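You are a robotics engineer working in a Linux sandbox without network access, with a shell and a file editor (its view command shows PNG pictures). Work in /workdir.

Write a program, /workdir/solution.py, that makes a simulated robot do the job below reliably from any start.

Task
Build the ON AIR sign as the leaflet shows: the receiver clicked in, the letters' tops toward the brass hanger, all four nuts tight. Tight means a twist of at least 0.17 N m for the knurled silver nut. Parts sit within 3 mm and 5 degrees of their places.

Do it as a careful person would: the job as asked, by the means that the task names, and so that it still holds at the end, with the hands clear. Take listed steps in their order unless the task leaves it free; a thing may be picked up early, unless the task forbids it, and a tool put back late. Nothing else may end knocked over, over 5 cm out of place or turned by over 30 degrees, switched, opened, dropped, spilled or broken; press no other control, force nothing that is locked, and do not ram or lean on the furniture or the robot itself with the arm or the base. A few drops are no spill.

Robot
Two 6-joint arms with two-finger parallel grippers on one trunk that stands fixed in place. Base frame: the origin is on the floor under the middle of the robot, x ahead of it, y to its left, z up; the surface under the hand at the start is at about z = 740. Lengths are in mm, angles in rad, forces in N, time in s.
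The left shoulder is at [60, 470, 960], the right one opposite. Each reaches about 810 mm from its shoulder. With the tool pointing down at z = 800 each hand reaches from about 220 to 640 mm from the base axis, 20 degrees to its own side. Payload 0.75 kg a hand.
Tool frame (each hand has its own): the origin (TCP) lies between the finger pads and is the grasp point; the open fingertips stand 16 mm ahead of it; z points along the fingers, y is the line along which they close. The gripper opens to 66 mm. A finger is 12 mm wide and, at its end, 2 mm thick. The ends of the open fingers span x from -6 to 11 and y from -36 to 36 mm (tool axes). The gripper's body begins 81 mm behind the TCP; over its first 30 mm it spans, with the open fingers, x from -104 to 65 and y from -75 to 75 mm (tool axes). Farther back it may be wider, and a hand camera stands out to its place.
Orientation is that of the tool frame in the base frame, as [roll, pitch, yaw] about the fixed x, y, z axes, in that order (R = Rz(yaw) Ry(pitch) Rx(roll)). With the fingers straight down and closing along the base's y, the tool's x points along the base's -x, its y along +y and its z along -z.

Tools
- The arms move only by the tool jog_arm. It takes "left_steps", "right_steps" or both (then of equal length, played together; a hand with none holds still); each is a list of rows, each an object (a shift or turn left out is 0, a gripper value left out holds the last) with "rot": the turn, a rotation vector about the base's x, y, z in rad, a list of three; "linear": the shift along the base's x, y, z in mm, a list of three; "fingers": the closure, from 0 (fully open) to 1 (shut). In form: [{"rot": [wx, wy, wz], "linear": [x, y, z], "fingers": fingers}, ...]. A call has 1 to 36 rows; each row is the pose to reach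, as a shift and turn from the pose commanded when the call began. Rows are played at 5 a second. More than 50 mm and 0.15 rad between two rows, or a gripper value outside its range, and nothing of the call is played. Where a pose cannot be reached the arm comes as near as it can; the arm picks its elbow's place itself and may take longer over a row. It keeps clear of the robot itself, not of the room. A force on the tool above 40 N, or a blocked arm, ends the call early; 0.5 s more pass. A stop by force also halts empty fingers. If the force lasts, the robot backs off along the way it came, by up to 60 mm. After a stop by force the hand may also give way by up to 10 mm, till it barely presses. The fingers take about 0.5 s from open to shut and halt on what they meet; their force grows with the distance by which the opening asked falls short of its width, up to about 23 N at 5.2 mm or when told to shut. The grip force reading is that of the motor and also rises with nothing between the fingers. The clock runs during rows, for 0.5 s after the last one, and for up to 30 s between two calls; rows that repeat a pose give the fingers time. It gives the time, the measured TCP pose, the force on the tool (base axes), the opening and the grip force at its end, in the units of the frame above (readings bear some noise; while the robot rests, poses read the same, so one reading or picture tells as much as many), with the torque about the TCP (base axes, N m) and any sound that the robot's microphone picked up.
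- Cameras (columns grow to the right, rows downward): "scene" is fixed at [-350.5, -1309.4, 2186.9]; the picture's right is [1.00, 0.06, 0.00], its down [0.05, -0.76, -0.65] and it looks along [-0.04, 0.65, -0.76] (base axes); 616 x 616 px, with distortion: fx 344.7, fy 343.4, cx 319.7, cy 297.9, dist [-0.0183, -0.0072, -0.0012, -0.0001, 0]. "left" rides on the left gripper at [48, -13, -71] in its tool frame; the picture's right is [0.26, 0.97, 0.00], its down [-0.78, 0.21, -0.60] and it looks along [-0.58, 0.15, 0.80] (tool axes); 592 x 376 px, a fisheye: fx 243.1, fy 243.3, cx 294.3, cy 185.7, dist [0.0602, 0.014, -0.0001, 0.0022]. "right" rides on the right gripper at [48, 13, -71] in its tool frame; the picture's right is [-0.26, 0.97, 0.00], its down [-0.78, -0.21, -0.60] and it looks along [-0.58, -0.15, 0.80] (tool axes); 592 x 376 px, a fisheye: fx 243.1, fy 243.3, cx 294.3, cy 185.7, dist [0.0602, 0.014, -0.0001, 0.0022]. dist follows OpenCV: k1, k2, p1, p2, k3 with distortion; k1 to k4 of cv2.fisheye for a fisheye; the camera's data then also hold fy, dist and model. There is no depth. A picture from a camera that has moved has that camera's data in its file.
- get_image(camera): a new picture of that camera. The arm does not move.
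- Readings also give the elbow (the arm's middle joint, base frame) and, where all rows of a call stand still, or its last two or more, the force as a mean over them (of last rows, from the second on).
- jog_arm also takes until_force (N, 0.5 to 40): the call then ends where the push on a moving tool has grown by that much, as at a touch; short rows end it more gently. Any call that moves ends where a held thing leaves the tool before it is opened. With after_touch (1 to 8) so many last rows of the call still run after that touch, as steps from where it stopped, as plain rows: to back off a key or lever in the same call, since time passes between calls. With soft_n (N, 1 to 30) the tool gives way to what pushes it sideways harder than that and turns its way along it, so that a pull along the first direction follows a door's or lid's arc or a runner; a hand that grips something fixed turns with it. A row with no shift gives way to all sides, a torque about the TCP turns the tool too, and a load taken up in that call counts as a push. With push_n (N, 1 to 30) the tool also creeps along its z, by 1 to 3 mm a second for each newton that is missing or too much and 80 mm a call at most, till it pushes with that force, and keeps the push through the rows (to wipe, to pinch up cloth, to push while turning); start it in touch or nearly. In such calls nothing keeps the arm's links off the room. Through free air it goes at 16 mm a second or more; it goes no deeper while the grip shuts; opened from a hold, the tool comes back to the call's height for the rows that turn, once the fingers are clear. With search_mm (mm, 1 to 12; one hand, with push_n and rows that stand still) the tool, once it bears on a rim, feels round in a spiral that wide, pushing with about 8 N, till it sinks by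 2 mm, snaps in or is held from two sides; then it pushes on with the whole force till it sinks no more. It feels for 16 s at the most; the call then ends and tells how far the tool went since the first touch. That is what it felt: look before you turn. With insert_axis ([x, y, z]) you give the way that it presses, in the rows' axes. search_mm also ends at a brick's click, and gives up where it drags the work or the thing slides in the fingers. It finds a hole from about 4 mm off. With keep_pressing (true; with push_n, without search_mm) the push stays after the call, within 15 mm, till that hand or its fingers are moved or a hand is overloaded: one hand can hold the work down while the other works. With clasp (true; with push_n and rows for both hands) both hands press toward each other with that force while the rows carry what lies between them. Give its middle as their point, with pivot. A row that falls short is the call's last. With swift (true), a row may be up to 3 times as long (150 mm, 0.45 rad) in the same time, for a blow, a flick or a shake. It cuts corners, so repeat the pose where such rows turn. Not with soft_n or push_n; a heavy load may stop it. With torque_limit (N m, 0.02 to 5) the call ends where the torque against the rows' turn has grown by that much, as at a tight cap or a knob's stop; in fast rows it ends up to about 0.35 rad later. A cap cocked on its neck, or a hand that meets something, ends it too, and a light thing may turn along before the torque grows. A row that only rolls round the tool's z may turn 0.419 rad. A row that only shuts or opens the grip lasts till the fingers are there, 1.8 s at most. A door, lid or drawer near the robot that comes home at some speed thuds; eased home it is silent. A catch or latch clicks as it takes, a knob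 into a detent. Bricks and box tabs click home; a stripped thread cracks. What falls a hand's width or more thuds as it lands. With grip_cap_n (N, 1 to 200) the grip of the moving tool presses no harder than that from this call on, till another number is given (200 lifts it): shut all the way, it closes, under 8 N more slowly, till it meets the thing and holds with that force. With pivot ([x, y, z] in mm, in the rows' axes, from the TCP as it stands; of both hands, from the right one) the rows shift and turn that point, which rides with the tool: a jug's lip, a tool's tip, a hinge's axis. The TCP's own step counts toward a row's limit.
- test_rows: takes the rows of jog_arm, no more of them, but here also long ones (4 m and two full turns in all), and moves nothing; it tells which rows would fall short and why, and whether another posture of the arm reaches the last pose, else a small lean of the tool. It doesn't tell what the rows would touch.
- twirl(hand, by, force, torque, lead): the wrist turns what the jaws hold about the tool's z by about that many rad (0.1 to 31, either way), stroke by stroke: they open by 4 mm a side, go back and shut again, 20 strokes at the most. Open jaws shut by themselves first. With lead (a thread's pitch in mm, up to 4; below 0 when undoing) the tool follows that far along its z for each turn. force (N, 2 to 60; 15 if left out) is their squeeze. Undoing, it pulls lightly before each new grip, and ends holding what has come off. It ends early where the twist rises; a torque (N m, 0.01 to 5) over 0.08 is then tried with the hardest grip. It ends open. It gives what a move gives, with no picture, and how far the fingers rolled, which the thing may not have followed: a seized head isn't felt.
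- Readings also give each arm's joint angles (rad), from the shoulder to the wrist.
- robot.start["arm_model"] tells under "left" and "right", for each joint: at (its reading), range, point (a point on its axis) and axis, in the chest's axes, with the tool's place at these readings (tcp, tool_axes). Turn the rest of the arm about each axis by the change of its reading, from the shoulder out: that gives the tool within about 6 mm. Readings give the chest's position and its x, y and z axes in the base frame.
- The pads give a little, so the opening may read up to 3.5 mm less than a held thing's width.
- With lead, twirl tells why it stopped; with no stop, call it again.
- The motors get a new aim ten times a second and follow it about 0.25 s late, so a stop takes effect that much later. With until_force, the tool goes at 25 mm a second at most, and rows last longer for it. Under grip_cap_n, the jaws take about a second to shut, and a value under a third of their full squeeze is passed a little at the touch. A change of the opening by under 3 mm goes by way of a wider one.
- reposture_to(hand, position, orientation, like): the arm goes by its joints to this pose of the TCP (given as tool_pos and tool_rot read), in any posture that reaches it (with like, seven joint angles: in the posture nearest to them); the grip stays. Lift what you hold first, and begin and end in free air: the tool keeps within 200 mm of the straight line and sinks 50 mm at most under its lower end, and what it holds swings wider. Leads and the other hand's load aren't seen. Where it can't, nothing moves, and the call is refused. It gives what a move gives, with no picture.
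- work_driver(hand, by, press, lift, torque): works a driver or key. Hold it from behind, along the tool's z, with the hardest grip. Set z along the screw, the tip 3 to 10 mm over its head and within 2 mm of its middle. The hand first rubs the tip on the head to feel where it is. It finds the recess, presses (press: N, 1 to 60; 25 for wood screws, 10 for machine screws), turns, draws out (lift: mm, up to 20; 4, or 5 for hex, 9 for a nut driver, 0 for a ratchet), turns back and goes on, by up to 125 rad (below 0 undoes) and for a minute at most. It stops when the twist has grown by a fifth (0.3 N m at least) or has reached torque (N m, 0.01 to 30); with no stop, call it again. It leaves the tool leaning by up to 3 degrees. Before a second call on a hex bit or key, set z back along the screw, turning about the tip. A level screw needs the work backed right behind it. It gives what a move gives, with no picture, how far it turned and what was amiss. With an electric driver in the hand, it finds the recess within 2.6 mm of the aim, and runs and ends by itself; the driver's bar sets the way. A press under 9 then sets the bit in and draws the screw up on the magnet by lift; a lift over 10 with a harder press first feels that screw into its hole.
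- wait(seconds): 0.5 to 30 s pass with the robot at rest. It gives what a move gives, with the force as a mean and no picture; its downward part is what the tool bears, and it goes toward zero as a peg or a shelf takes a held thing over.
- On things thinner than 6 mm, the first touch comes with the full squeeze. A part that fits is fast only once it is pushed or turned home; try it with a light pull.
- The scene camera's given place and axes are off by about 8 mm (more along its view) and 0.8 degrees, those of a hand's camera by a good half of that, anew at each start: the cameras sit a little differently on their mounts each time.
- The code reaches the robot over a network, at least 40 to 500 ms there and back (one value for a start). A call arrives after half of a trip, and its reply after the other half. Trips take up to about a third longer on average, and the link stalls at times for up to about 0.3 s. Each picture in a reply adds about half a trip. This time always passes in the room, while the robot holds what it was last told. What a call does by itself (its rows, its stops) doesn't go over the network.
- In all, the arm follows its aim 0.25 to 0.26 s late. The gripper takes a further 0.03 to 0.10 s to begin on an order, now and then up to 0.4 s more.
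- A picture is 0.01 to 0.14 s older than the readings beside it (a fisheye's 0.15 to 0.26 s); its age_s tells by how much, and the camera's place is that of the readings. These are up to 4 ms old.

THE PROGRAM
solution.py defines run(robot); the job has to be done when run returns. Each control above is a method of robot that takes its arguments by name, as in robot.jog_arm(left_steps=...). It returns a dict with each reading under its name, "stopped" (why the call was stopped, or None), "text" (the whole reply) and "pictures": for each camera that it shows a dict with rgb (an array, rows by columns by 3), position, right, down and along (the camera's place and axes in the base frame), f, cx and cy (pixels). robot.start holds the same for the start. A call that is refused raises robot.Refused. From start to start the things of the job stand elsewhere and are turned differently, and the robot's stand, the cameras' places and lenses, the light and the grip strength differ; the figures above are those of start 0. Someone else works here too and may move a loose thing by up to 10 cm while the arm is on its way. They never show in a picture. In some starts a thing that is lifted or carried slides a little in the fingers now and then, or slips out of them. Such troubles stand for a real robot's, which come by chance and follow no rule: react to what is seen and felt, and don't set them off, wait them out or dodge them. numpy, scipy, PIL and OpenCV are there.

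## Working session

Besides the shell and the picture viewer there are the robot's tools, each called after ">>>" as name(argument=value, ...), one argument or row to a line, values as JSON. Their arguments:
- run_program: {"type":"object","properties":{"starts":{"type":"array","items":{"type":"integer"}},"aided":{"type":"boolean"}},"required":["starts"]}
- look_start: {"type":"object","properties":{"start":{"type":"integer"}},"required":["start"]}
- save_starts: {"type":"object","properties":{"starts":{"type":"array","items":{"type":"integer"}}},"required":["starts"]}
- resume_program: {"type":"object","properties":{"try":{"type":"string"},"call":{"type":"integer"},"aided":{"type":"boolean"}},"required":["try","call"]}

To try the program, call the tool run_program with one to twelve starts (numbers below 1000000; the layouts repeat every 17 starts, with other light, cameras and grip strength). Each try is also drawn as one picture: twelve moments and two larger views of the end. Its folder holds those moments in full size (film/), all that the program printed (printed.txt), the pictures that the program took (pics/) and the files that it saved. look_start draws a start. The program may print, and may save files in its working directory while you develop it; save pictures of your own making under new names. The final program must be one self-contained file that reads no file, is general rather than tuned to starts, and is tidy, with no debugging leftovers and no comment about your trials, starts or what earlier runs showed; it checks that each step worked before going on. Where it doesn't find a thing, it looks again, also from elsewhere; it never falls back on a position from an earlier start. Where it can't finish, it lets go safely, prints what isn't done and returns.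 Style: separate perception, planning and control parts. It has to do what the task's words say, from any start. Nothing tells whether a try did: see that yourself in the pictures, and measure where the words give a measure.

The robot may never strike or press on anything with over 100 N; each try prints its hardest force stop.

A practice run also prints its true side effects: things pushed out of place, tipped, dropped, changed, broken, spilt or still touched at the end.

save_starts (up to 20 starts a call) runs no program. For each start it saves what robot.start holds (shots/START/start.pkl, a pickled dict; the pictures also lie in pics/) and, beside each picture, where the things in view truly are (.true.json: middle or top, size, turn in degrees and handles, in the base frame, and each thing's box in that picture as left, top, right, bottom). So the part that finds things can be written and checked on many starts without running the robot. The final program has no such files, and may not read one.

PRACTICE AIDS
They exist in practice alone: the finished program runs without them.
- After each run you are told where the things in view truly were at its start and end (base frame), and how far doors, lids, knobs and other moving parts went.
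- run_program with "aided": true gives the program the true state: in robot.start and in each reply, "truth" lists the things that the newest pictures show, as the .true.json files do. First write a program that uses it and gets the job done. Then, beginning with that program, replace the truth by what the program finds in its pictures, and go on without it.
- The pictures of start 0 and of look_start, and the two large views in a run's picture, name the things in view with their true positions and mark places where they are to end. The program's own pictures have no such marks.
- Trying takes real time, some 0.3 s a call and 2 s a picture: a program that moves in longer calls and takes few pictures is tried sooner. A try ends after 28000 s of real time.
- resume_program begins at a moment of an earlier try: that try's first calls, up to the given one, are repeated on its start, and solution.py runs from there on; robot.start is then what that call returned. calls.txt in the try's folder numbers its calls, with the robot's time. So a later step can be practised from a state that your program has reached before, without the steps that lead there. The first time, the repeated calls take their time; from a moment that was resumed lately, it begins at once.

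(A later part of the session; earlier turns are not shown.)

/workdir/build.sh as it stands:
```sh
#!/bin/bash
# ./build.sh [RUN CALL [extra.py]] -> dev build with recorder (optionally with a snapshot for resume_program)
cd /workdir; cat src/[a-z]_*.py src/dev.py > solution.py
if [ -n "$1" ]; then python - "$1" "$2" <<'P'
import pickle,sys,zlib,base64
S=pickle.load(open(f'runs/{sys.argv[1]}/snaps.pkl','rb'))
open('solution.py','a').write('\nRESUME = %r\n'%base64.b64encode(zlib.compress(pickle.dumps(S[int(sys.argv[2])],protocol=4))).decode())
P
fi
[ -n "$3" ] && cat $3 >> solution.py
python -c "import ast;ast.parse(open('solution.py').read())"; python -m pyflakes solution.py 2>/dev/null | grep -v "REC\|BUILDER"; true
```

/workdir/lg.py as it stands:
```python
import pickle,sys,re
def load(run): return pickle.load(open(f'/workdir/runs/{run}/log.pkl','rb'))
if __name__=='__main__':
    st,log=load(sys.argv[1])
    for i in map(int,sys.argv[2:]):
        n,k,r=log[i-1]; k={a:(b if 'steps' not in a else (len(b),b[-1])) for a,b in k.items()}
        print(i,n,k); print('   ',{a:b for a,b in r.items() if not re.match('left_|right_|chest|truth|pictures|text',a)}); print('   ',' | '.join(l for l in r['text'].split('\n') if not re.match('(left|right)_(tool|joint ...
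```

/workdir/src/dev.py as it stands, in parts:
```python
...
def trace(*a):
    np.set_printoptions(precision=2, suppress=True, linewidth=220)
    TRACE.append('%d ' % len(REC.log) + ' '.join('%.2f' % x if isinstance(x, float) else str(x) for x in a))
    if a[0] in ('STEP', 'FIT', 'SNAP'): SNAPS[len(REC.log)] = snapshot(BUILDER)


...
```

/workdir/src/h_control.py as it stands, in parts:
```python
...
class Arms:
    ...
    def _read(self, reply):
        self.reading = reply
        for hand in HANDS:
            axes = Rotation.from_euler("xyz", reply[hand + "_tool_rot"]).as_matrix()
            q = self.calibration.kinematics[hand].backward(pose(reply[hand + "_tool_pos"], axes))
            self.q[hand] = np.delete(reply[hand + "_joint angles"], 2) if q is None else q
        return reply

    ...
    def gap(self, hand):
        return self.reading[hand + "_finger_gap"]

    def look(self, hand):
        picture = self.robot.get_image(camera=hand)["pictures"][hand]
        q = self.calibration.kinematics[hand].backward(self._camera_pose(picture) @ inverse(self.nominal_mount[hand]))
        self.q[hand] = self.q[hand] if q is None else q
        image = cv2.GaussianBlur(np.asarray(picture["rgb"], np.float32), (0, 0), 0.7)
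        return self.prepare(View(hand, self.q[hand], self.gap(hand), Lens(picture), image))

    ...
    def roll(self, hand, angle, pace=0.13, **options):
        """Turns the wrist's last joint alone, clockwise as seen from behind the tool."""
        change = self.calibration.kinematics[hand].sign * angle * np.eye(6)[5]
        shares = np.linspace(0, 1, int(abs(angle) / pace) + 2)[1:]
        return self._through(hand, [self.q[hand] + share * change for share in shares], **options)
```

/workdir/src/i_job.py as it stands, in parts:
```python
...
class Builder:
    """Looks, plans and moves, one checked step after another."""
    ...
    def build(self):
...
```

```bash
cd /workdir
grep -v " moved \| nudge \| calib \| held \| part \| board \| panel " runs/008_start2/trace.txt | cut -c1-190 | sed 's/stops so far.*N//' | head -150
```

```text
42 rests [494.22 190.76 754.  ] [ 491.42 -348.11  754.  ]
42 parts nut(372,85)1.5 long(374,178)1.4 long(360,138)1.4 short(281,-61)1.1 short(322,44)1.1 short(265,-204)1.0 nut(310,-128)1.0 nut(492,-246)0.9 nut(288,209)0.9 long(564,-164)0.7 long(292,-
42 STEP board
42 TAKE short left [281.35 -61.8 ] lean 0.15 cost 0.54
49 grip short black spacer 17.80 18.60
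55 put [1.29 0.   1.59] 0.47
58 TAKE short left [322.22  44.9 ] lean 0.00 cost 0.00
67 grip short black spacer 17.10 18.60
73 put [-0.37  1.74  1.77] 0.23
76 TAKE nut right [ 310.7  -128.16] lean 0.00 cost 0.00
84 grip knurled nut 23.40 25.00
90 put [-1.24 -0.72  0.03] 0.43
93 SLIDE right [314. -40. 754.] 0.00 31.20
103 grip socket 30.40 31.20
108 STEP receiver
108 TAKE receiver right [ 355.36 -297.78] lean 0.00 cost 0.00
117 grip receiver 22.80 24.00
119 FIT receiver None right 491.00
135 aim receiver 3 h 2.5 [-0.28 -0.14  0.  ] yaw -0.44
137 depths [4.82] aside [1.27 0.05] F [-2.3, -5.0, 0.3]
138 jog right {'push_n': 9} [307.55 -44.29 777.36] [-5.2, -9.2, 10.6] 22.80 
139 depths [5.97] aside [ 1.07 -0.28] F [-5.2, -9.2, 10.6]
143 STEP long
143 TAKE long right [ 292.93 -360.37] lean 0.00 cost 0.00
150 grip long silver spacer 17.80 19.00
152 FIT long 3 right 397.62
160 aim long 1 h 2.9 [-0.11 -0.43 -0.  ] yaw -0.33
162 depths [-0.87] aside [ 0.64 -1.5 ] F [-0.3, -2.8, 7.4]
164 depths [54.55] aside [-0.26  0.97] F [0.3, -0.3, 0.3]
166 depths [53.22] aside [ 0.74 -0.71] F [1.1, 0.5, -3.7]
170 STEP long
170 TAKE long left [360.64 138.17] lean 0.00 cost 0.02
179 grip long silver spacer 17.80 19.00
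181 FIT long 2 left 479.55
200 aim long 3 h 4.6 [1.45 0.19 0.01] yaw -0.72
202 depths [-0.71] aside [0.23 2.16] F [-2.5, 6.1, 4.7]
204 depths [55.05] aside [-0.45 -0.11] F [2.0, -4.3, 0.4]
206 depths [54.36] aside [0.61 0.99] F [-0.6, 1.1, -4.1]
210 STEP long
210 TAKE long left [374.03 178.03] lean 0.00 cost 0.00
218 grip long silver spacer 17.50 19.00
220 FIT long 1 left 538.23
234 aim long 3 h 3.0 [-0.14 -0.51 -0.  ] yaw 0.15
236 depths [5.69] aside [0.53 0.11] F [-0.7, 0.9, -1.0]
238 depths [54.73] aside [1.17 0.06] F [-3.3, 2.9, -1.1]
242 STEP long
242 TAKE long right [ 564.88 -164.64] lean 0.00 cost 3.09
250 grip long silver spacer 17.50 19.00
252 FIT long 0 right 469.37
259 aim long 1 h 3.5 [-0.   -0.26  0.01] yaw -0.12
261 depths [5.44] aside [0.19 0.19] F [-1.3, -1.7, -0.8]
263 depths [55.64] aside [ 0.06 -0.49] F [0.1, 0.6, -0.5]
267 STEP frame
267 TAKE frame left [498.22 190.76] lean 0.00 cost 0.83
278 grip gold frame 26.60 28.00
280 FIT frame None left 576.83
298 aim frame 3 h 3.6 [ 0.6   0.12 -0.64  0.6  -0.24 -0.03  0.34 -0.24  0.64  0.34  0.13  0.04] yaw -0.13
300 depths [6.22 6.92 6.28 5.58] aside [-0.71  0.61 -0.7  -0.14 -1.23 -0.14 -1.23  0.61] F [-0.7, -0.9, -2.2]
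302 depths [29.9  30.07 29.79 29.62] aside [ 0.16 -0.08  0.16 -0.7  -0.28 -0.7  -0.28 -0.08] F [4.2, -11.1, 0.2]
306 STEP short
306 TAKE short right [ 277.69 -422.57] lean 0.00 cost 0.00
313 grip short black spacer 17.50 18.60
315 FIT short 3 right 398.03
332 aim short 3 h 2.0 [ 0.14 -0.38  0.  ] yaw 0.79
334 depths [6.59] aside [0.29 1.5 ] F [-1.4, -3.1, -1.6]
336 depths [25.13] aside [-0.06 -0.12] F [0.2, -0.4, 7.8]
340 STEP short
340 TAKE short right [ 265.8  -204.13] lean 0.00 cost 0.00
350 grip short black spacer 17.80 18.60
352 FIT short 0 right 467.55
364 aim short 2 h 2.5 [ 0.17 -0.08  0.  ] yaw -0.12
366 depths [1.15] aside [-0.25  0.42] F [-4.5, -4.2, 2.1]
367 jog right {'push_n': 9, 'search_mm': 3, 'insert_axis': [0, 0, -1]} [ 379.31 -128.36  802.69] [5.6, 1.1, 8.9] 17.80 the right tool went since the first touch: [-0.4, -0.2, 0.0]
368 depths [25.56] aside [-0.3   0.06] F [5.6, 1.1, 8.9]
370 depths [25.33] aside [ 0.17 -0.2 ] F [6.0, 4.0, 0.2]
374 STEP short
374 TAKE short left [265.98 110.13] lean 0.00 cost 0.00
383 grip short black spacer 17.10 18.60
385 FIT short 2 left 474.37
399 aim short 3 h 3.7 [ 0.1  -0.11 -0.  ] yaw -1.08
401 depths [4.89] aside [ 0.45 -0.2 ] F [2.1, -3.6, 0.1]
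403 depths [23.67] aside [1.2  0.32] F [-0.2, -1.7, 3.3]
407 STEP short
407 TAKE short left [304.72 144.55] lean 0.00 cost 0.00
415 grip short black spacer 17.80 18.60
417 FIT short 1 left 536.48
431 aim short 3 h 2.6 [-0.32 -0.11 -0.  ] yaw 0.29
433 depths [3.7] aside [ 0.63 -0.3 ] F [-2.5, 3.5, -0.9]
435 depths [23.57] aside [ 0.29 -0.36] F [-2.2, 3.5, 2.2]
439 STEP plate
439 TAKE plate right [ 555.42 -420.11] lean 0.00 cost 0.11
446 grip lettered plate 5.20 5.60
448 FIT plate None right 501.26
466 aim plate 3 h 3.2 [ 1.87 -0.29 -0.27  1.59 -0.29  0.25  1.59 -0.09  0.25  1.87 -0.09 -0.26] yaw -0.10
468 depths [5.01 7.99 6.69 3.71] aside [0.91 0.37 1.22 0.32 1.22 0.12 0.91 0.17] F [-0.8, -3.2, -2.4]
470 depths [11.04 11.92 11.82 10.94] aside [-0.29  1.45  0.    1.43  0.    1.23 -0.29  1.24] F [-0.3, 0.9, -1.2]
474 STEP nut
474 TAKE nut right [ 318.51 -225.17] lean 0.00 cost 0.00
481 grip knurled nut 24.10 25.00
483 FIT nut 3 right 397.60
498 aim nut 3 h 2.5 [-0.12  0.21 -0.  ] yaw -0.91
500 depths [1.01] aside [-0.24  1.21] F [0.0, -2.3, 5.4]
501 jog right {'torque_limit': 0.3} [ 261.03 -126.79  827.68] [1.8, 3.3, -3.1] 24.10 
502 jog right {'torque_limit': 0.3} [ 261.02 -127.19  827.66] [-0.1, -0.5, -3.2] 23.80 
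502 stroke 0 5.81 [ 261.02 -127.19  827.66] [0.2, 0.08, 0.1] 23.80
507 jog right {'torque_limit': 0.3} [ 260.62 -127.2   828.06] [0.6, 2.7, 1.1] 23.80 
507 stroke 1 4.19 [ 260.62 -127.2   828.06] [-0.06, -0.03, 0.01] 23.80
512 jog right {'torque_limit': 0.3} [ 261.33 -127.26  828.98] [-0.1, -1.1, 0.4] 23.40 
512 stroke 2 4.20 [ 261.33 -127.26  828.98] [-0.07, 0.01, -0.07] 23.40
517 jog right {'torque_limit': 0.3} [ 258.83 -128.3   828.8 ] [-3.3, -5.4, 0.0] 23.40 
517 stroke 3 4.19 [ 258.83 -128.3   828.8 ] [0.11, 0.06, 0.02] 23.40
522 jog right {'torque_limit': 0.3} [ 259.64 -125.95  829.22] [-1.3, -1.6, -0.4] 23.40 
522 stroke 4 4.21 [ 259.64 -125.95  829.22] [0.18, 0.04, 0.07] 23.40
527 jog right {'torque_limit': 0.3} [ 259.53 -126.23  829.54] [-1.7, -2.5, 0.7] 23.40 
527 stroke 5 4.19 [ 259.53 -126.23  829.54] [0.08, -0.07, -0.04] 23.40
532 jog right {'torque_limit': 0.3} [ 259.97 -125.82  829.68] [-1.1, 0.4, -0.6] 23.40 
532 stroke 6 4.20 [ 259.97 -125.82  829.68] [-0.05, -0.1, 0.09] 23.40
537 jog right {'torque_limit': 0.3} [ 260.48 -125.81  829.99] [-0.6, -0.4, 0.3] 23.40 
537 stroke 7 4.20 [ 260.48 -125.81  829.99] [-0.1, -0.09, 0.09] 23.40
542 stroke 8 3.83 [ 259.92 -120.04  831.43] [-0.08, 0.06, -0.06] 0.00
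547 STEP nut
547 TAKE nut right [ 492.56 -246.06] lean 0.00 cost 0.03
554 grip knurled nut 24.10 25.00
556 FIT nut 0 right 461.23
574 aim nut 3 h 1.5 [-0.53 -1.7  -0.03] yaw 0.77
576 depths [1.91] aside [-0.91  0.17] F [-2.0, -1.8, 3.0]
577 jog right {'torque_limit': 0.3} [ 376.98 -133.86  826.35] [1.0, 1.6, -1.0] 23.80 
577 stroke 0 1.35 [ 376.98 -133.86  826.35] [0.11, 0.53, 0.07] 23.80
582 jog right {'torque_limit': 0.3} [ 378.42 -131.82  828.72] [2.2, 2.1, 0.7] 23.40 
582 stroke 1 4.19 [ 378.42 -131.82  828.72] [0.11, 0.41, 0.09] 23.40
587 jog right {'torque_limit': 0.3} [ 378.03 -134.21  826.97] [-4.7, -5.4, -1.0] 23.40 
587 stroke 2 4.19 [ 378.03 -134.21  826.97] [0.01, 0.05, 0.03] 23.40
592 jog right {'torque_limit': 0.3} [ 378.59 -133.04  828.76] [2.2, 1.5, 0.2] 23.40 
592 stroke 3 4.20 [ 378.59 -133.04  828.76] [0.08, 0.42, 0.01] 23.40
597 jog right {'torque_limit': 0.3} [ 378.56 -134.05  828.72] [-1.0, -1.9, -0.5] 23.40 
597 stroke 4 4.19 [ 378.56 -134.05  828.72] [-0.05, 0.19, 0.1] 23.40
602 jog right {'torque_limit': 0.3} [ 378.77 -134.35  828.82] [-2.4, -4.0, 0.5] 23.40 
602 stroke 5 4.20 [ 378.77 -134.35  828.82] [0.12, -0.01, 0.14] 23.40
607 jog right {'torque_limit': 0.3} [ 379.34 -133.39  828.79] [1.4, 0.7, 0.4] 23.40 
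607 stroke 6 4.20 [ 379.34 -133.39  828.79] [-0.02, 0.23, 0.15] 23.40
612 jog right {'torque_limit': 0.3} [ 379.94 -133.7   828.87] [2.0, 2.2, 2.5] 23.40 
612 stroke 7 4.19 [ 379.94 -133.7   828.87] [-0.07, 0.22, 0.07] 23.40
617 jog right {'torque_limit': 0.3} [ 379.63 -133.92  828.25] [1.5, 1.4, -0.7] 23.40 
617 stroke 8 4.18 [ 379.63 -133.92  828.25] [-0.06, 0.2, 0.08] 23.40
625 STEP nut
625 TAKE nut left [288.24 209.6 ] lean 0.00 cost 0.00
636 grip knurled nut 23.80 25.00
638 FIT nut 2 left 481.79
657 aim nut 3 h 1.8 [ 1.51 -1.63  0.07] yaw 0.21
659 depths [1.15] aside [ 0.6  -0.04] F [-1.9, 4.7, 2.1]
```

```bash
cd /workdir && cat > tt.py <<'E'
import sys,pickle,numpy as np
from lg import load
def things(r,word): return [t for t in (r.get('truth') or []) if word in t['name']]
if __name__=='__main__':
    st,log=load(sys.argv[1]); a,b=int(sys.argv[2]),int(sys.argv[3])
    for i in range(a,b):
        n,k,r=log[i-1]
        if n=='get_image':
            h=k['camera']; p=np.array(r[h+'_tool_pos'] if h+'_tool_pos' in r else last[h+'_tool_pos'])
            print(i,*['%s %s %.1f t%s'%(w,np.round(t['centre'],1).tolist(),t['yaw'],t.get('tilt')) for w in sys.argv[4:] for t in things(r,w) if w=='board' or np.hypot(*(np.array(t['centre'])-p)[:2])<40])
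        elif 'left_tool_pos' in r: last=r
E
python tt.py 008_start2 498 625 board nut; python tt.py 008_start2 657 788 board nut; grep -v " moved [lr]\| nudge \| calib \| held \| part \| board \| panel " runs/008_start2/trace.txt | sed -n '/^659/,$p' | grep -v "jog.*[0-9] $" | cut -c1-190 | sed 's/stops so far.*N//'; python lg.py 008_start2 163 542
```

```text
500 board [331.0, -45.0, 774.0] -91.0 t0 nut [259.0, -128.0, 815.0] 105.0 t0
503 board [331.0, -45.0, 774.0] -91.0 t0 nut [259.0, -128.0, 814.0] 134.0 t0
508 board [331.0, -45.0, 774.0] -91.0 t0 nut [258.0, -128.0, 813.0] -104.0 t0
513 board [331.0, -47.0, 774.0] -91.0 t0 nut [258.0, -130.0, 813.0] 23.0 t0
518 board [330.0, -45.0, 774.0] -92.0 t0 nut [257.0, -127.0, 812.0] 146.0 t0
523 board [330.0, -45.0, 774.0] -91.0 t0 nut [257.0, -127.0, 811.0] -94.0 t0
528 board [330.0, -45.0, 774.0] -91.0 t0 nut [257.0, -127.0, 811.0] 26.0 t0
533 board [331.0, -45.0, 774.0] -92.0 t0 nut [257.0, -127.0, 810.0] 146.0 t0
538 board [331.0, -45.0, 774.0] -91.0 t0 nut [258.0, -127.0, 809.0] -94.0 t0
543 board [327.0, -51.0, 774.0] -89.0 t0
547 board [327.0, -51.0, 774.0] -89.0 t0 nut [257.0, -136.0, 809.0] 87.0 t0
549 board [327.0, -51.0, 774.0] -89.0 t0 nut [488.0, -247.0, 747.0] 88.0 t0
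551 board [327.0, -51.0, 774.0] -89.0 t0 nut [488.0, -247.0, 747.0] 88.0 t0
553 board [327.0, -51.0, 774.0] -89.0 t0 nut [488.0, -247.0, 747.0] 88.0 t0
556 board [327.0, -51.0, 774.0] -89.0 t0 nut [487.0, -248.0, 786.0] 88.0 t0
558 board [327.0, -51.0, 774.0] -89.0 t0 nut [374.0, -137.0, 835.0] -16.0 t1
560 board [327.0, -51.0, 774.0] -89.0 t0 nut [376.0, -134.0, 822.0] -16.0 t1
564 board [327.0, -51.0, 774.0] -89.0 t0 nut [376.0, -134.0, 819.0] -16.0 t1
568 board [327.0, -51.0, 774.0] -89.0 t0 nut [376.0, -132.0, 820.0] -16.0 t1
571 board [327.0, -51.0, 774.0] -89.0 t0 nut [376.0, -132.0, 820.0] -16.0 t2
576 board [326.0, -51.0, 774.0] -89.0 t0 nut [375.0, -135.0, 815.0] -16.0 t0
578 board [327.0, -51.0, 775.0] -89.0 t0 nut [376.0, -134.0, 815.0] -94.0 t0
583 board [327.0, -52.0, 774.0] -89.0 t0 nut [375.0, -135.0, 814.0] 20.0 t0
588 board [328.0, -52.0, 775.0] -89.0 t0 nut [377.0, -135.0, 813.0] 136.0 t0
593 board [328.0, -52.0, 774.0] -89.0 t0 nut [376.0, -136.0, 813.0] -104.0 t0
598 board [328.0, -52.0, 774.0] -89.0 t0 nut [377.0, -135.0, 812.0] 16.0 t0
603 board [328.0, -53.0, 774.0] -89.0 t0 nut [377.0, -136.0, 811.0] 136.0 t0
608 board [328.0, -53.0, 774.0] -89.0 t0 nut [377.0, -136.0, 811.0] -104.0 t0
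613 board [329.0, -53.0, 774.0] -89.0 t0 nut [378.0, -135.0, 810.0] 17.0 t0
618 board [329.0, -53.0, 774.0] -88.0 t0 nut [378.0, -135.0, 809.0] 137.0 t0
659 board [329.0, -53.0, 774.0] -88.0 t0 nut [255.0, 29.0, 815.0] 11.0 t0
661 board [329.0, -53.0, 774.0] -88.0 t0 nut [255.0, 29.0, 815.0] 3.0 t0
666 board [323.0, -47.0, 775.0] -89.0 t0 nut [251.0, 36.0, 815.0] 122.0 t0
671 board [325.0, -50.0, 775.0] -89.0 t0 nut [253.0, 34.0, 814.0] -97.0 t0
676 board [325.0, -50.0, 774.0] -89.0 t0 nut [253.0, 33.0, 813.0] 23.0 t0
681 board [325.0, -50.0, 774.0] -89.0 t0 nut [253.0, 33.0, 812.0] 143.0 t0
686 board [325.0, -50.0, 774.0] -89.0 t0 nut [253.0, 33.0, 812.0] -97.0 t0
691 board [325.0, -50.0, 774.0] -89.0 t0 nut [253.0, 33.0, 811.0] 22.0 t0
696 board [325.0, -50.0, 774.0] -89.0 t0 nut [253.0, 33.0, 810.0] 143.0 t0
701 board [325.0, -50.0, 774.0] -89.0 t0 nut [253.0, 33.0, 810.0] -98.0 t0
708 board [325.0, -50.0, 774.0] -89.0 t0 nut [253.0, 33.0, 810.0] -98.0 t0
710 board [325.0, -50.0, 774.0] -89.0 t0 nut [369.0, 84.0, 747.0] 22.0 t0
712 board [325.0, -50.0, 774.0] -89.0 t0 nut [369.0, 84.0, 747.0] 22.0 t0
717 board [325.0, -50.0, 774.0] -89.0 t0 nut [369.0, 84.0, 747.0] 22.0 t0
720 board [325.0, -50.0, 774.0] -89.0 t0 nut [370.0, 84.0, 787.0] 21.0 t0
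722 board [325.0, -50.0, 774.0] -89.0 t0 nut [370.0, 38.0, 836.0] 157.0 t1
724 board [325.0, -50.0, 774.0] -89.0 t0 nut [370.0, 37.0, 823.0] 157.0 t1
727 board [325.0, -50.0, 774.0] -89.0 t0 nut [371.0, 35.0, 819.0] 157.0 t1
731 board [325.0, -49.0, 774.0] -89.0 t0 nut [371.0, 34.0, 820.0] 156.0 t1
733 board [325.0, -49.0, 774.0] -89.0 t0 nut [370.0, 36.0, 818.0] 156.0 t1
738 board [325.0, -49.0, 774.0] -89.0 t0 nut [370.0, 36.0, 815.0] 152.0 t0
741 board [326.0, -49.0, 774.0] -90.0 t0 nut [373.0, 35.0, 814.0] -118.0 t0
746 board [326.0, -49.0, 775.0] -90.0 t0 nut [373.0, 35.0, 814.0] 2.0 t0
751 board [326.0, -49.0, 774.0] -90.0 t0 nut [373.0, 35.0, 813.0] 122.0 t0
756 board [327.0, -50.0, 774.0] -91.0 t0 nut [374.0, 34.0, 812.0] -118.0 t0
761 board [326.0, -49.0, 775.0] -90.0 t0 nut [372.0, 36.0, 812.0] 2.0 t0
766 board [327.0, -50.0, 774.0] -90.0 t0 nut [375.0, 34.0, 811.0] 122.0 t0
771 board [326.0, -47.0, 775.0] -89.0 t0 nut [371.0, 37.0, 810.0] -119.0 t0
776 board [325.0, -47.0, 776.0] -89.0 t1 nut [371.0, 37.0, 811.0] 1.0 t1
781 board [327.0, -48.0, 774.0] -89.0 t0 nut [373.0, 37.0, 809.0] 137.0 t0
785 board [327.0, -48.0, 774.0] -89.0 t0 nut [373.0, 37.0, 809.0] 137.0 t0
659 depths [1.15] aside [ 0.6  -0.04] F [-1.9, 4.7, 2.1]
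660 stroke 0 -0.15 [256.2   32.63 827.36] [0.14, -0.11, 0.11] 23.80
665 stroke 1 -4.19 [256.42  33.95 825.75] [0.0, -0.19, 0.13] 22.80
670 stroke 2 -4.20 [253.35  36.63 828.08] [-0.05, -0.16, 0.01] 23.40
675 stroke 3 -4.20 [254.87  34.39 829.33] [0.18, -0.06, 0.16] 23.40
680 stroke 4 -4.21 [254.98  34.2  829.23] [-0.01, -0.08, -0.02] 23.40
685 stroke 5 -4.20 [254.77  34.33 828.8 ] [0.05, 0.0, 0.08] 23.40
690 stroke 6 -4.21 [255.18  33.73 829.3 ] [0.22, -0.1, 0.02] 23.40
695 stroke 7 -4.19 [254.88  33.93 829.2 ] [-0.08, -0.13, 0.11] 23.40
700 stroke 8 -4.20 [255.36  33.41 831.02] [0.14, -0.24, 0.1] 23.10
708 STEP nut
708 TAKE nut left [372.82  85.21] lean 0.00 cost 2.54
718 grip knurled nut 23.80 25.00
720 FIT nut 1 left 533.43
736 aim nut 3 h 5.5 [-0.99 -0.21 -0.04] yaw -1.44
738 depths [1.28] aside [-0.01 -0.57] F [0.0, 1.1, 3.7]
740 stroke 0 -4.65 [373.58  37.1  826.15] [-0.13, 0.05, 0.03] 23.40
745 stroke 1 -4.20 [374.27  36.1  824.76] [-0.32, 0.04, 0.06] 23.40
750 stroke 2 -4.20 [375.5   35.07 826.43] [-0.14, 0.18, 0.14] 23.40
755 stroke 3 -4.21 [375.43  35.46 824.92] [-0.07, 0.04, 0.08] 23.40
760 stroke 4 -4.20 [374.57  36.44 822.84] [-0.17, 0.37, 0.03] 23.40
765 stroke 5 -4.20 [375.04  36.44 824.73] [0.02, 0.27, 0.1] 23.40
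770 stroke 6 -4.20 [373.79  37.73 821.13] [-0.06, 0.12, -0.08] 23.40
775 stroke 7 -4.20 [372.58  38.26 822.52] [-0.19, 0.16, 0.1] 23.40
780 jog left {'torque_limit': 0.3} [373.63  37.73 825.97] [1.5, -0.7, 1.3] 23.40 stopped in row 32 (left hand): the torque grew by the amount asked; the commanded pose is now the measured on
780 stroke 8 -3.97 [373.63  37.73 825.97] [-0.08, 0.12, -0.25] 23.40
163 jog_arm {'right_steps': (3, {}), 'push_n': 9, 'search_mm': 3, 'insert_axis': [0, 0, -1]}
    {'stopped': 'stopped in row 3 (right hand): it sank and bears again, or is held from two sides; the commanded pose is now the measured one', 't': 288.4, "right joints allow a turn about the tool's z of": [5.061, -0.873], 'the right tool went since the first touch': [-1.5, -3.9, -55.1], 'stopped in row 3 (right hand)': 'it sank and bears again, or is held from two sides; the commanded pose is now the measured one'}
    t: 288.4 | left_wrist_force: [0.5, 0.7, 0.4] | left_mean force: [0.03, 0.01, -0.04] | left_moment: [-0.03, -0.02, -0.02] | left_finger_gap: 66.1 | left_finger_force: 0.1 | right_wrist_force: [0.3, -0.3, 0.3] | right_mean force: [0.12, 0.02, 8.51] | right_moment: [0.13, 0.04, 0.06] | right_finger_gap: 17.8 | right_finger_force: 32.8 | right joints allow a turn about the tool's z of: [5.061, -0.873] | the right tool went since the first touch: [-1.5, -3.9, -55.1] | stopped in row 3 (right hand): it sank and bears again, or is held from two sides; the commanded pose is now the measured one
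542 jog_arm {'right_steps': (36, {'linear': [0.14979759159359674, 0.09557454789846531, 0.15490203115552958], 'rot': [-0.00935090063742022, 0.06617904792104148, 2.078012985226085]}), 'torque_limit': 0.3}
    {'stopped': 'stopped in row 31 (right hand): the held thing left the tool; the commanded pose is now the measured one', 't': 1009.0, "right joints allow a turn about the tool's z of": [0.349, -5.585], 'stopped in row 31 (right hand)': 'the held thing left the tool; the commanded pose is now the measured one'}
    t: 1009.0 | left_wrist_force: [-0.6, 0.8, 0.4] | left_moment: [0.02, 0.01, -0.02] | left_finger_gap: 65.8 | left_finger_force: 0.1 | right_wrist_force: [0.9, 2.4, -0.6] | right_moment: [-0.08, 0.06, -0.06] | right_finger_gap: 0.0 | right_finger_force: 23.3 | right joints allow a turn about the tool's z of: [0.349, -5.585] | stopped in row 31 (right hand): the held thing left the tool; the commanded pose is now the measured one
```

```bash
cd /workdir && sed -n '776,781p' runs/008_start2/calls.txt && cat > x4.py <<'E'
def _run(robot):
    b=Builder(robot); a=b.arms; a._read(robot.start); h='left'; a.lag[h]=np.zeros(6)
    def show(tag):
        r=a.reading; z=Rotation.from_euler('xyz',r[h+'_tool_rot']).as_matrix()[:,2]; T=r.get('truth') or []
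        trace(tag,'q6 %.3f'%a.q[h][5],'Mz %.3f'%np.dot(r[h+'_moment'],z),np.array(r[h+'_wrist_force']),a.gap(h),[(t['centre'],t['yaw']) for t in T if 'board' in t['name'] or ('nut' in t['name'] and np.hypot(t['centre'][0]-373,t['centre'][1]-37)<30)],r['stopped'],r.get('heard'))
    show('start'); a.roll(h,3.45); show('rolled'); a.look(h)
    for i in range(45):
        z=Rotation.from_euler('xyz',a.reading[h+'_tool_rot']).as_matrix()[:,2]
        a._read(robot.jog_arm(left_steps=[{'rot':(z*.02).tolist()}]*2)); show(i)
        if i%3==2: a.look(h)
E
./build.sh 008_start2 720 x4.py
```

```text
776 1652.1 s get_image
777 1653.8 s jog_arm
778 1661.5 s jog_arm
779 1662.9 s jog_arm
780 1675.0 s jog_arm
781 1675.0 s get_image
```

>>> resume_program(
  try="008_start2",
  call=779,
  aided=true,
)

```text
start 2: the program ran to its end; ended at 1716 s after 62 calls; force stops 0; side effects: air cap2 is still touched; picture: runs/009_start2/film.png
truly, at the start (base frame, mm): studded back board middle [437.0, -80.0, 774.0], turned -90.0 degrees; gold frame middle [495.0, 190.0, 757.0], turned -90.0 degrees; lettered clear plate middle [552.0, -422.0, 761.0], turned -79.0 degrees; long silver spacer middle [371.0, 177.0, 752.0], turned 90.0 degrees; short black spacer middle [319.0, 44.0, 747.0], turned 80.0 degrees; long silver spacer middle [291.0, -361.0, 752.0], turned -55.0 degrees; short black spacer middle [263.0, -205.0, 747.0], turned 146.0 degrees; long silver spacer middle [358.0, 137.0, 752.0], turned -130.0 degrees; short black spacer middle [278.0, -63.0, 747.0], turned -19.0 degrees; short black spacer middle [275.0, -424.0, 747.0], turned 93.0 degrees; white receiver middle [354.0, -300.0, 748.0], turned 41.0 degrees; knurled silver nut middle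 [286.0, 208.0, 747.0], turned -170.0 degrees; knurled silver nut middle [488.0, -247.0, 747.0], turned 88.0 degrees; knurled silver nut middle [369.0, 84.0, 747.0], turned 22.0 degrees; knurled silver nut middle [308.0, -129.0, 747.0], turned -50.0 degrees; studio sign leaflet middle [713.0, 32.0, 873.0], turned -91.0 degrees
truly, at the end (base frame, mm): studded back board middle [326.0, -48.0, 774.0], turned -89.0 degrees; gold frame middle [314.0, -47.0, 781.0], turned -89.0 degrees; lettered clear plate middle [315.0, -48.0, 806.0], turned -90.0 degrees; short black spacer middle [372.0, 37.0, 791.0], turned 127.0 degrees; long silver spacer middle [257.0, -132.0, 766.0], turned 97.0 degrees; short black spacer middle [373.0, -132.0, 791.0], turned 87.0 degrees; short black spacer middle [255.0, 35.0, 791.0], turned -140.0 degrees; long silver spacer middle [374.0, -132.0, 766.0], turned 104.0 degrees; short black spacer middle [256.0, -132.0, 791.0], turned -104.0 degrees; white receiver middle [297.0, -48.0, 762.0], turned 91.0 degrees; knurled silver nut middle [254.0, 36.0, 810.0], turned -98.0 degrees; knurled silver nut middle [374.0, -131.0, 809.0], turned 136.0 degrees; knurled silver nut middle [372.0, 37.0, 809.0], turned 133.0 degrees; knurled silver nut middle [256.0, -132.0, 809.0], turned 86.0 degrees; studio sign leaflet middle [713.0, 32.0, 873.0], turned -91.0 degrees
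```

```bash
cd /workdir; cut -c1-170 runs/009_start2/trace.txt
```

```text
0 start q6 1.257 Mz 0.048 [-5.9  9.6  0.9] 23.40 [([326.0, -47.0, 774.0], -89.0), ([371.0, 38.0, 809.0], 2.0)] None None
1 rolled q6 -2.182 Mz -0.235 [ 1.2 -1.5  3.3] 23.40 [([326.0, -47.0, 774.0], -89.0), ([372.0, 37.0, 809.0], 167.0)] None None
3 0 q6 -2.197 Mz -0.234 [-1.7  0.9  2.6] 23.40 [([326.0, -47.0, 774.0], -89.0), ([372.0, 37.0, 809.0], 166.0)] None None
4 1 q6 -2.218 Mz -0.283 [-3.9  6.3  2.3] 23.40 [([326.0, -47.0, 774.0], -89.0), ([372.0, 37.0, 809.0], 164.0)] None None
5 2 q6 -2.240 Mz -0.284 [-0.4  1.1  2.9] 23.40 [([326.0, -47.0, 774.0], -89.0), ([372.0, 37.0, 809.0], 163.0)] None None
7 3 q6 -2.259 Mz -0.289 [-2.2  2.9  0.7] 23.40 [([326.0, -47.0, 774.0], -89.0), ([372.0, 37.0, 809.0], 162.0)] None None
8 4 q6 -2.274 Mz -0.236 [-1.6  0.6  1.3] 23.40 [([326.0, -47.0, 774.0], -89.0), ([372.0, 37.0, 809.0], 161.0)] None None
9 5 q6 -2.298 Mz -0.274 [-0.1  0.   2.6] 23.40 [([326.0, -47.0, 774.0], -89.0), ([372.0, 37.0, 809.0], 160.0)] None None
11 6 q6 -2.320 Mz -0.282 [-2.8  1.   1.9] 23.40 [([326.0, -47.0, 774.0], -89.0), ([372.0, 37.0, 809.0], 159.0)] None None
12 7 q6 -2.340 Mz -0.325 [-1.8  1.   1.7] 23.40 [([326.0, -48.0, 774.0], -89.0), ([372.0, 37.0, 809.0], 158.0)] None None
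13 8 q6 -2.361 Mz -0.290 [-4.8  6.4  1. ] 23.40 [([326.0, -48.0, 774.0], -89.0), ([372.0, 37.0, 809.0], 156.0)] None None
15 9 q6 -2.374 Mz -0.271 [-6.1  7.9  0.2] 23.40 [([326.0, -48.0, 774.0], -89.0), ([372.0, 37.0, 809.0], 156.0)] None None
16 10 q6 -2.402 Mz -0.234 [-6.9  9.9  0. ] 23.40 [([326.0, -48.0, 774.0], -89.0), ([372.0, 37.0, 809.0], 154.0)] None None
17 11 q6 -2.420 Mz -0.308 [-5.9  9.3 -0.6] 23.40 [([326.0, -48.0, 774.0], -89.0), ([372.0, 37.0, 809.0], 153.0)] None None
19 12 q6 -2.440 Mz -0.299 [-4.9  6.3  0.6] 23.40 [([326.0, -48.0, 774.0], -89.0), ([372.0, 37.0, 809.0], 152.0)] None None
20 13 q6 -2.460 Mz -0.317 [-5.5  7.1  1.1] 23.40 [([326.0, -48.0, 774.0], -89.0), ([372.0, 37.0, 809.0], 151.0)] None None
21 14 q6 -2.481 Mz -0.271 [-5.3  6.4  0. ] 23.40 [([326.0, -48.0, 774.0], -89.0), ([372.0, 37.0, 809.0], 150.0)] None None
23 15 q6 -2.505 Mz -0.282 [-1.9  3.2  1. ] 23.40 [([326.0, -48.0, 774.0], -89.0), ([372.0, 37.0, 809.0], 149.0)] None None
24 16 q6 -2.524 Mz -0.358 [-0.9  0.5  1.4] 23.40 [([326.0, -48.0, 774.0], -89.0), ([372.0, 37.0, 809.0], 148.0)] None None
25 17 q6 -2.545 Mz -0.355 [0.1 0.5 3. ] 23.40 [([326.0, -48.0, 774.0], -89.0), ([372.0, 37.0, 809.0], 147.0)] None None
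27 18 q6 -2.562 Mz -0.350 [ 1.3 -0.5  2.6] 23.40 [([326.0, -48.0, 774.0], -89.0), ([372.0, 37.0, 809.0], 146.0)] None None
28 19 q6 -2.589 Mz -0.346 [-2.3  1.7  0.5] 23.40 [([326.0, -48.0, 774.0], -89.0), ([372.0, 37.0, 809.0], 145.0)] None None
29 20 q6 -2.606 Mz -0.398 [ 0.1 -0.3  2.3] 23.40 [([326.0, -48.0, 774.0], -89.0), ([372.0, 37.0, 809.0], 144.0)] None None
31 21 q6 -2.625 Mz -0.414 [ 0.4 -1.2  1.5] 23.40 [([326.0, -48.0, 774.0], -89.0), ([372.0, 37.0, 809.0], 143.0)] None None
32 22 q6 -2.642 Mz -0.352 [ 0.  -0.9  2.5] 23.40 [([326.0, -48.0, 774.0], -89.0), ([372.0, 37.0, 809.0], 142.0)] None None
33 23 q6 -2.660 Mz -0.395 [ 0.6 -1.4  0.8] 23.40 [([326.0, -48.0, 774.0], -89.0), ([372.0, 37.0, 809.0], 141.0)] None None
35 24 q6 -2.684 Mz -0.437 [-0.5  0.1  0.4] 23.40 [([326.0, -48.0, 774.0], -89.0), ([372.0, 37.0, 809.0], 140.0)] None None
36 25 q6 -2.701 Mz -0.382 [ 0.6 -0.9  0.7] 23.40 [([326.0, -48.0, 774.0], -89.0), ([372.0, 37.0, 809.0], 139.0)] None None
37 26 q6 -2.727 Mz -0.465 [ 0.9 -2.1  1.1] 23.40 [([326.0, -48.0, 774.0], -89.0), ([372.0, 37.0, 809.0], 138.0)] None None
39 27 q6 -2.742 Mz -0.413 [-0.3 -0.3  2.3] 23.40 [([326.0, -48.0, 774.0], -89.0), ([372.0, 37.0, 809.0], 137.0)] None None
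40 28 q6 -2.762 Mz -0.464 [-0.6 -0.6  0.9] 23.40 [([326.0, -48.0, 774.0], -89.0), ([372.0, 37.0, 809.0], 136.0)] None None
41 29 q6 -2.781 Mz -0.465 [ 0.5 -1.   1.9] 23.40 [([326.0, -48.0, 774.0], -89.0), ([372.0, 37.0, 809.0], 136.0)] None None
43 30 q6 -2.807 Mz -0.384 [ 0.9 -0.9  1.6] 23.40 [([326.0, -48.0, 774.0], -89.0), ([372.0, 37.0, 809.0], 135.0)] None None
44 31 q6 -2.826 Mz -0.442 [ 0.2 -0.7  2.3] 23.80 [([326.0, -48.0, 774.0], -89.0), ([372.0, 37.0, 809.0], 134.0)] None None
45 32 q6 -2.847 Mz -0.428 [ 0.6 -0.8  1.2] 23.80 [([326.0, -48.0, 774.0], -89.0), ([372.0, 37.0, 809.0], 134.0)] None None
47 33 q6 -2.864 Mz -0.395 [0.1 0.1 0.9] 23.80 [([326.0, -48.0, 774.0], -89.0), ([372.0, 37.0, 809.0], 134.0)] None None
48 34 q6 -2.888 Mz -0.354 [ 2.5 -4.2  2. ] 23.80 [([326.0, -48.0, 774.0], -89.0), ([372.0, 37.0, 809.0], 134.0)] None None
49 35 q6 -2.903 Mz -0.404 [ 1.4 -1.6  0.5] 23.80 [([326.0, -48.0, 774.0], -89.0), ([372.0, 37.0, 809.0], 134.0)] None None
51 36 q6 -2.934 Mz -0.355 [ 2.8 -5.5  2.9] 23.80 [([326.0, -48.0, 774.0], -89.0), ([372.0, 37.0, 809.0], 133.0)] None None
52 37 q6 -2.950 Mz -0.371 [-2.4  3.8 -0.2] 24.10 [([326.0, -48.0, 774.0], -89.0), ([372.0, 37.0, 809.0], 133.0)] None None
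53 38 q6 -2.968 Mz -0.357 [ 3.  -4.3  3.1] 24.10 [([326.0, -48.0, 774.0], -89.0), ([372.0, 37.0, 809.0], 133.0)] None None
55 39 q6 -2.988 Mz -0.351 [-3.   4.5 -0.2] 24.10 [([326.0, -48.0, 774.0], -89.0), ([372.0, 37.0, 809.0], 133.0)] None None
56 40 q6 -3.013 Mz -0.311 [-6.9  9.4 -0.4] 24.10 [([326.0, -48.0, 774.0], -89.0), ([372.0, 37.0, 809.0], 133.0)] None None
57 41 q6 -3.029 Mz -0.305 [ 1.7 -2.8  1.8] 24.10 [([326.0, -48.0, 774.0], -89.0), ([372.0, 37.0, 809.0], 133.0)] None None
59 42 q6 -3.047 Mz -0.305 [-4.9  8.6 -0.8] 24.10 [([326.0, -48.0, 775.0], -89.0), ([372.0, 37.0, 809.0], 133.0)] None None
60 43 q6 -3.047 Mz -0.262 [-4.   9.7 -0.3] 24.10 [([326.0, -48.0, 774.0], -89.0), ([372.0, 37.0, 809.0], 133.0)] None None
61 44 q6 -3.054 Mz -0.349 [-1.6  3.2  1.3] 24.10 [([326.0, -48.0, 774.0], -89.0), ([372.0, 37.0, 809.0], 133.0)] None None
```

```bash
cd /workdir && ls -l --time-style=full-iso x4.py src/i_job.py src/dev.py runs/008_*/trace.txt runs/009_*/trace.txt runs/009_*/solution.py runs/007_*/trace.txt x3.py runs/006_*/trace.txt x2.py runs/005_start0/log.pkl x1.py | awk '{print $7,$9}'; for r in 008_start6 008_start13 008_start3; do echo == $r; grep -v " moved [lr]\| nudge \| calib " runs/$r/trace.txt | tail -12 | cut -c1-200; done
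```

```text
20:30:16.024724745 runs/005_start0/log.pkl
20:53:36.888502409 runs/006_start23/trace.txt
20:53:45.038030428 runs/006_start6/trace.txt
21:30:14.345638811 runs/007_start23/trace.txt
21:35:52.896039661 runs/007_start40/trace.txt
21:39:20.993240944 runs/007_start57/trace.txt
21:32:44.459752811 runs/007_start6/trace.txt
22:50:46.504483738 runs/008_start13/trace.txt
23:11:14.831778826 runs/008_start2/trace.txt
22:22:55.776885432 runs/008_start3/trace.txt
22:25:27.125051344 runs/008_start6/trace.txt
23:38:38.823882560 runs/009_start2/solution.py
00:36:23.941279073 runs/009_start2/trace.txt
22:05:01.241336045 src/dev.py
22:05:01.200964536 src/i_job.py
20:26:47.360715944 x1.py
20:44:16.029421321 x2.py
21:02:20.912894820 x3.py
23:37:15.213197952 x4.py
== 008_start6
425 held short 41 0.90 [2.3  0.07 4.2 ] [-0.02  0.03 -0.02] [-0.09 -0.14  0.  ]
425 board right 61 0.77 [-0.34  0.28  0.24] [ 0.   -0.01 -0.01]
425 depths [3.78] aside [1.08 0.37] F [-0.3, -0.5, -0.3]
427 held short 42 0.83 [2.36 0.06 4.06] [-0.05 -0.04  0.14] [-0.07  0.06 -0.  ]
427 board right 45 0.76 [ 0.06  0.05 -0.09] [ 0.12  0.14 -0.02]
427 depths [23.75] aside [0.08 1.45] F [2.2, 3.1, 2.2]
431 board right 67 0.88 [ 0.25 -0.14  0.4 ] [-0.13 -0.04  0.07]
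431 STEP plate
431 TAKE plate right [ 426.99 -395.41] lean 0.00 cost 0.72
433 panel plate 325 0.06 [ 425.16 -383.35  760.46] 0.10
435 panel plate 244 0.06 [ 422.2  -399.9   753.99] 0.12
440 parts nut(246,-100)1.1 nut(242,-336)0.7 nut(296,276)0.7 nut(318,373)0.5
== 008_start13
718 held nut 32 1.00 [0.06 0.19 5.64] [-0.03  0.05  0.1 ] [ 0.02 -0.11  0.  ]
718 board left 132 0.63 [ 1.57  1.62 -0.39] [ 0.05 -0.39 -0.  ]
722 held nut 32 0.97 [0.04 0.19 5.66] [ 0.02 -0.01 -0.02] [ 0.06 -0.03  0.  ]
722 board left 125 0.66 [ 0.66  0.39 -0.28] [-0.03 -0.5  -0.14]
726 held nut 32 0.97 [0.06 0.19 5.64] [-0.02  0.01  0.02] [ 0.04  0.1  -0.  ]
726 board left 126 0.65 [ 0.36  0.08 -0.66] [-0.09 -0.42 -0.08]
730 held nut 32 0.97 [0.06 0.26 5.65] [ 0.04  0.05 -0.01] [ 0.08 -0.19  0.  ]
730 board left 123 0.62 [0.41 0.71 0.01] [ 0.08 -0.44 -0.08]
733 aim nut 3 h 3.5 [2.32 0.72 0.04] yaw -0.04
735 held nut 32 0.97 [0.11 0.1  5.54] [-0.13 -0.1   0.12] [ 0.    0.31 -0.  ]
735 board left 122 0.65 [ 0.39  1.01 -0.26] [ 0.18 -0.36  0.  ]
735 depths [4.81] aside [ 0.88 -1.28] F [-1.8, 0.8, 0.3]
== 008_start3
361 held short 42 0.88 [-2.34 -0.1   9.3 ] [ 0.02  0.1  -0.1 ] [-0.17  0.04 -0.  ]
361 board right 135 0.85 [-0.44  0.06  0.58] [-0.2  -0.01 -0.02]
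361 depths [4.99] aside [ 0.37 -0.17] F [0.6, 2.8, 1.2]
363 held short 41 0.71 [-2.18  0.04  9.15] [-0.2  -0.07  0.16] [-0.09 -0.12 -0.  ]
363 board right 123 0.83 [-0.09 -0.22  0.67] [-0.18  0.09 -0.04]
363 depths [23.99] aside [ 0.08 -0.33] F [0.3, 1.0, 3.9]
367 board right 135 0.90 [-0.3   0.01  0.77] [-0.08  0.13  0.03]
367 STEP short
367 TAKE short right [ 291.57 -206.47] lean 0.00 cost 0.00
369 part short 60 0.92 [0.41 0.21 0.77]
371 part short 60 0.00 [-6.1  -1.66  0.  ]
376 parts nut(302,-293)0.9 short(352,-185)0.7 nut(300,154)1.1 nut(268,240)0.8 short(432,434)0.5 nut(583,28)0.4
```

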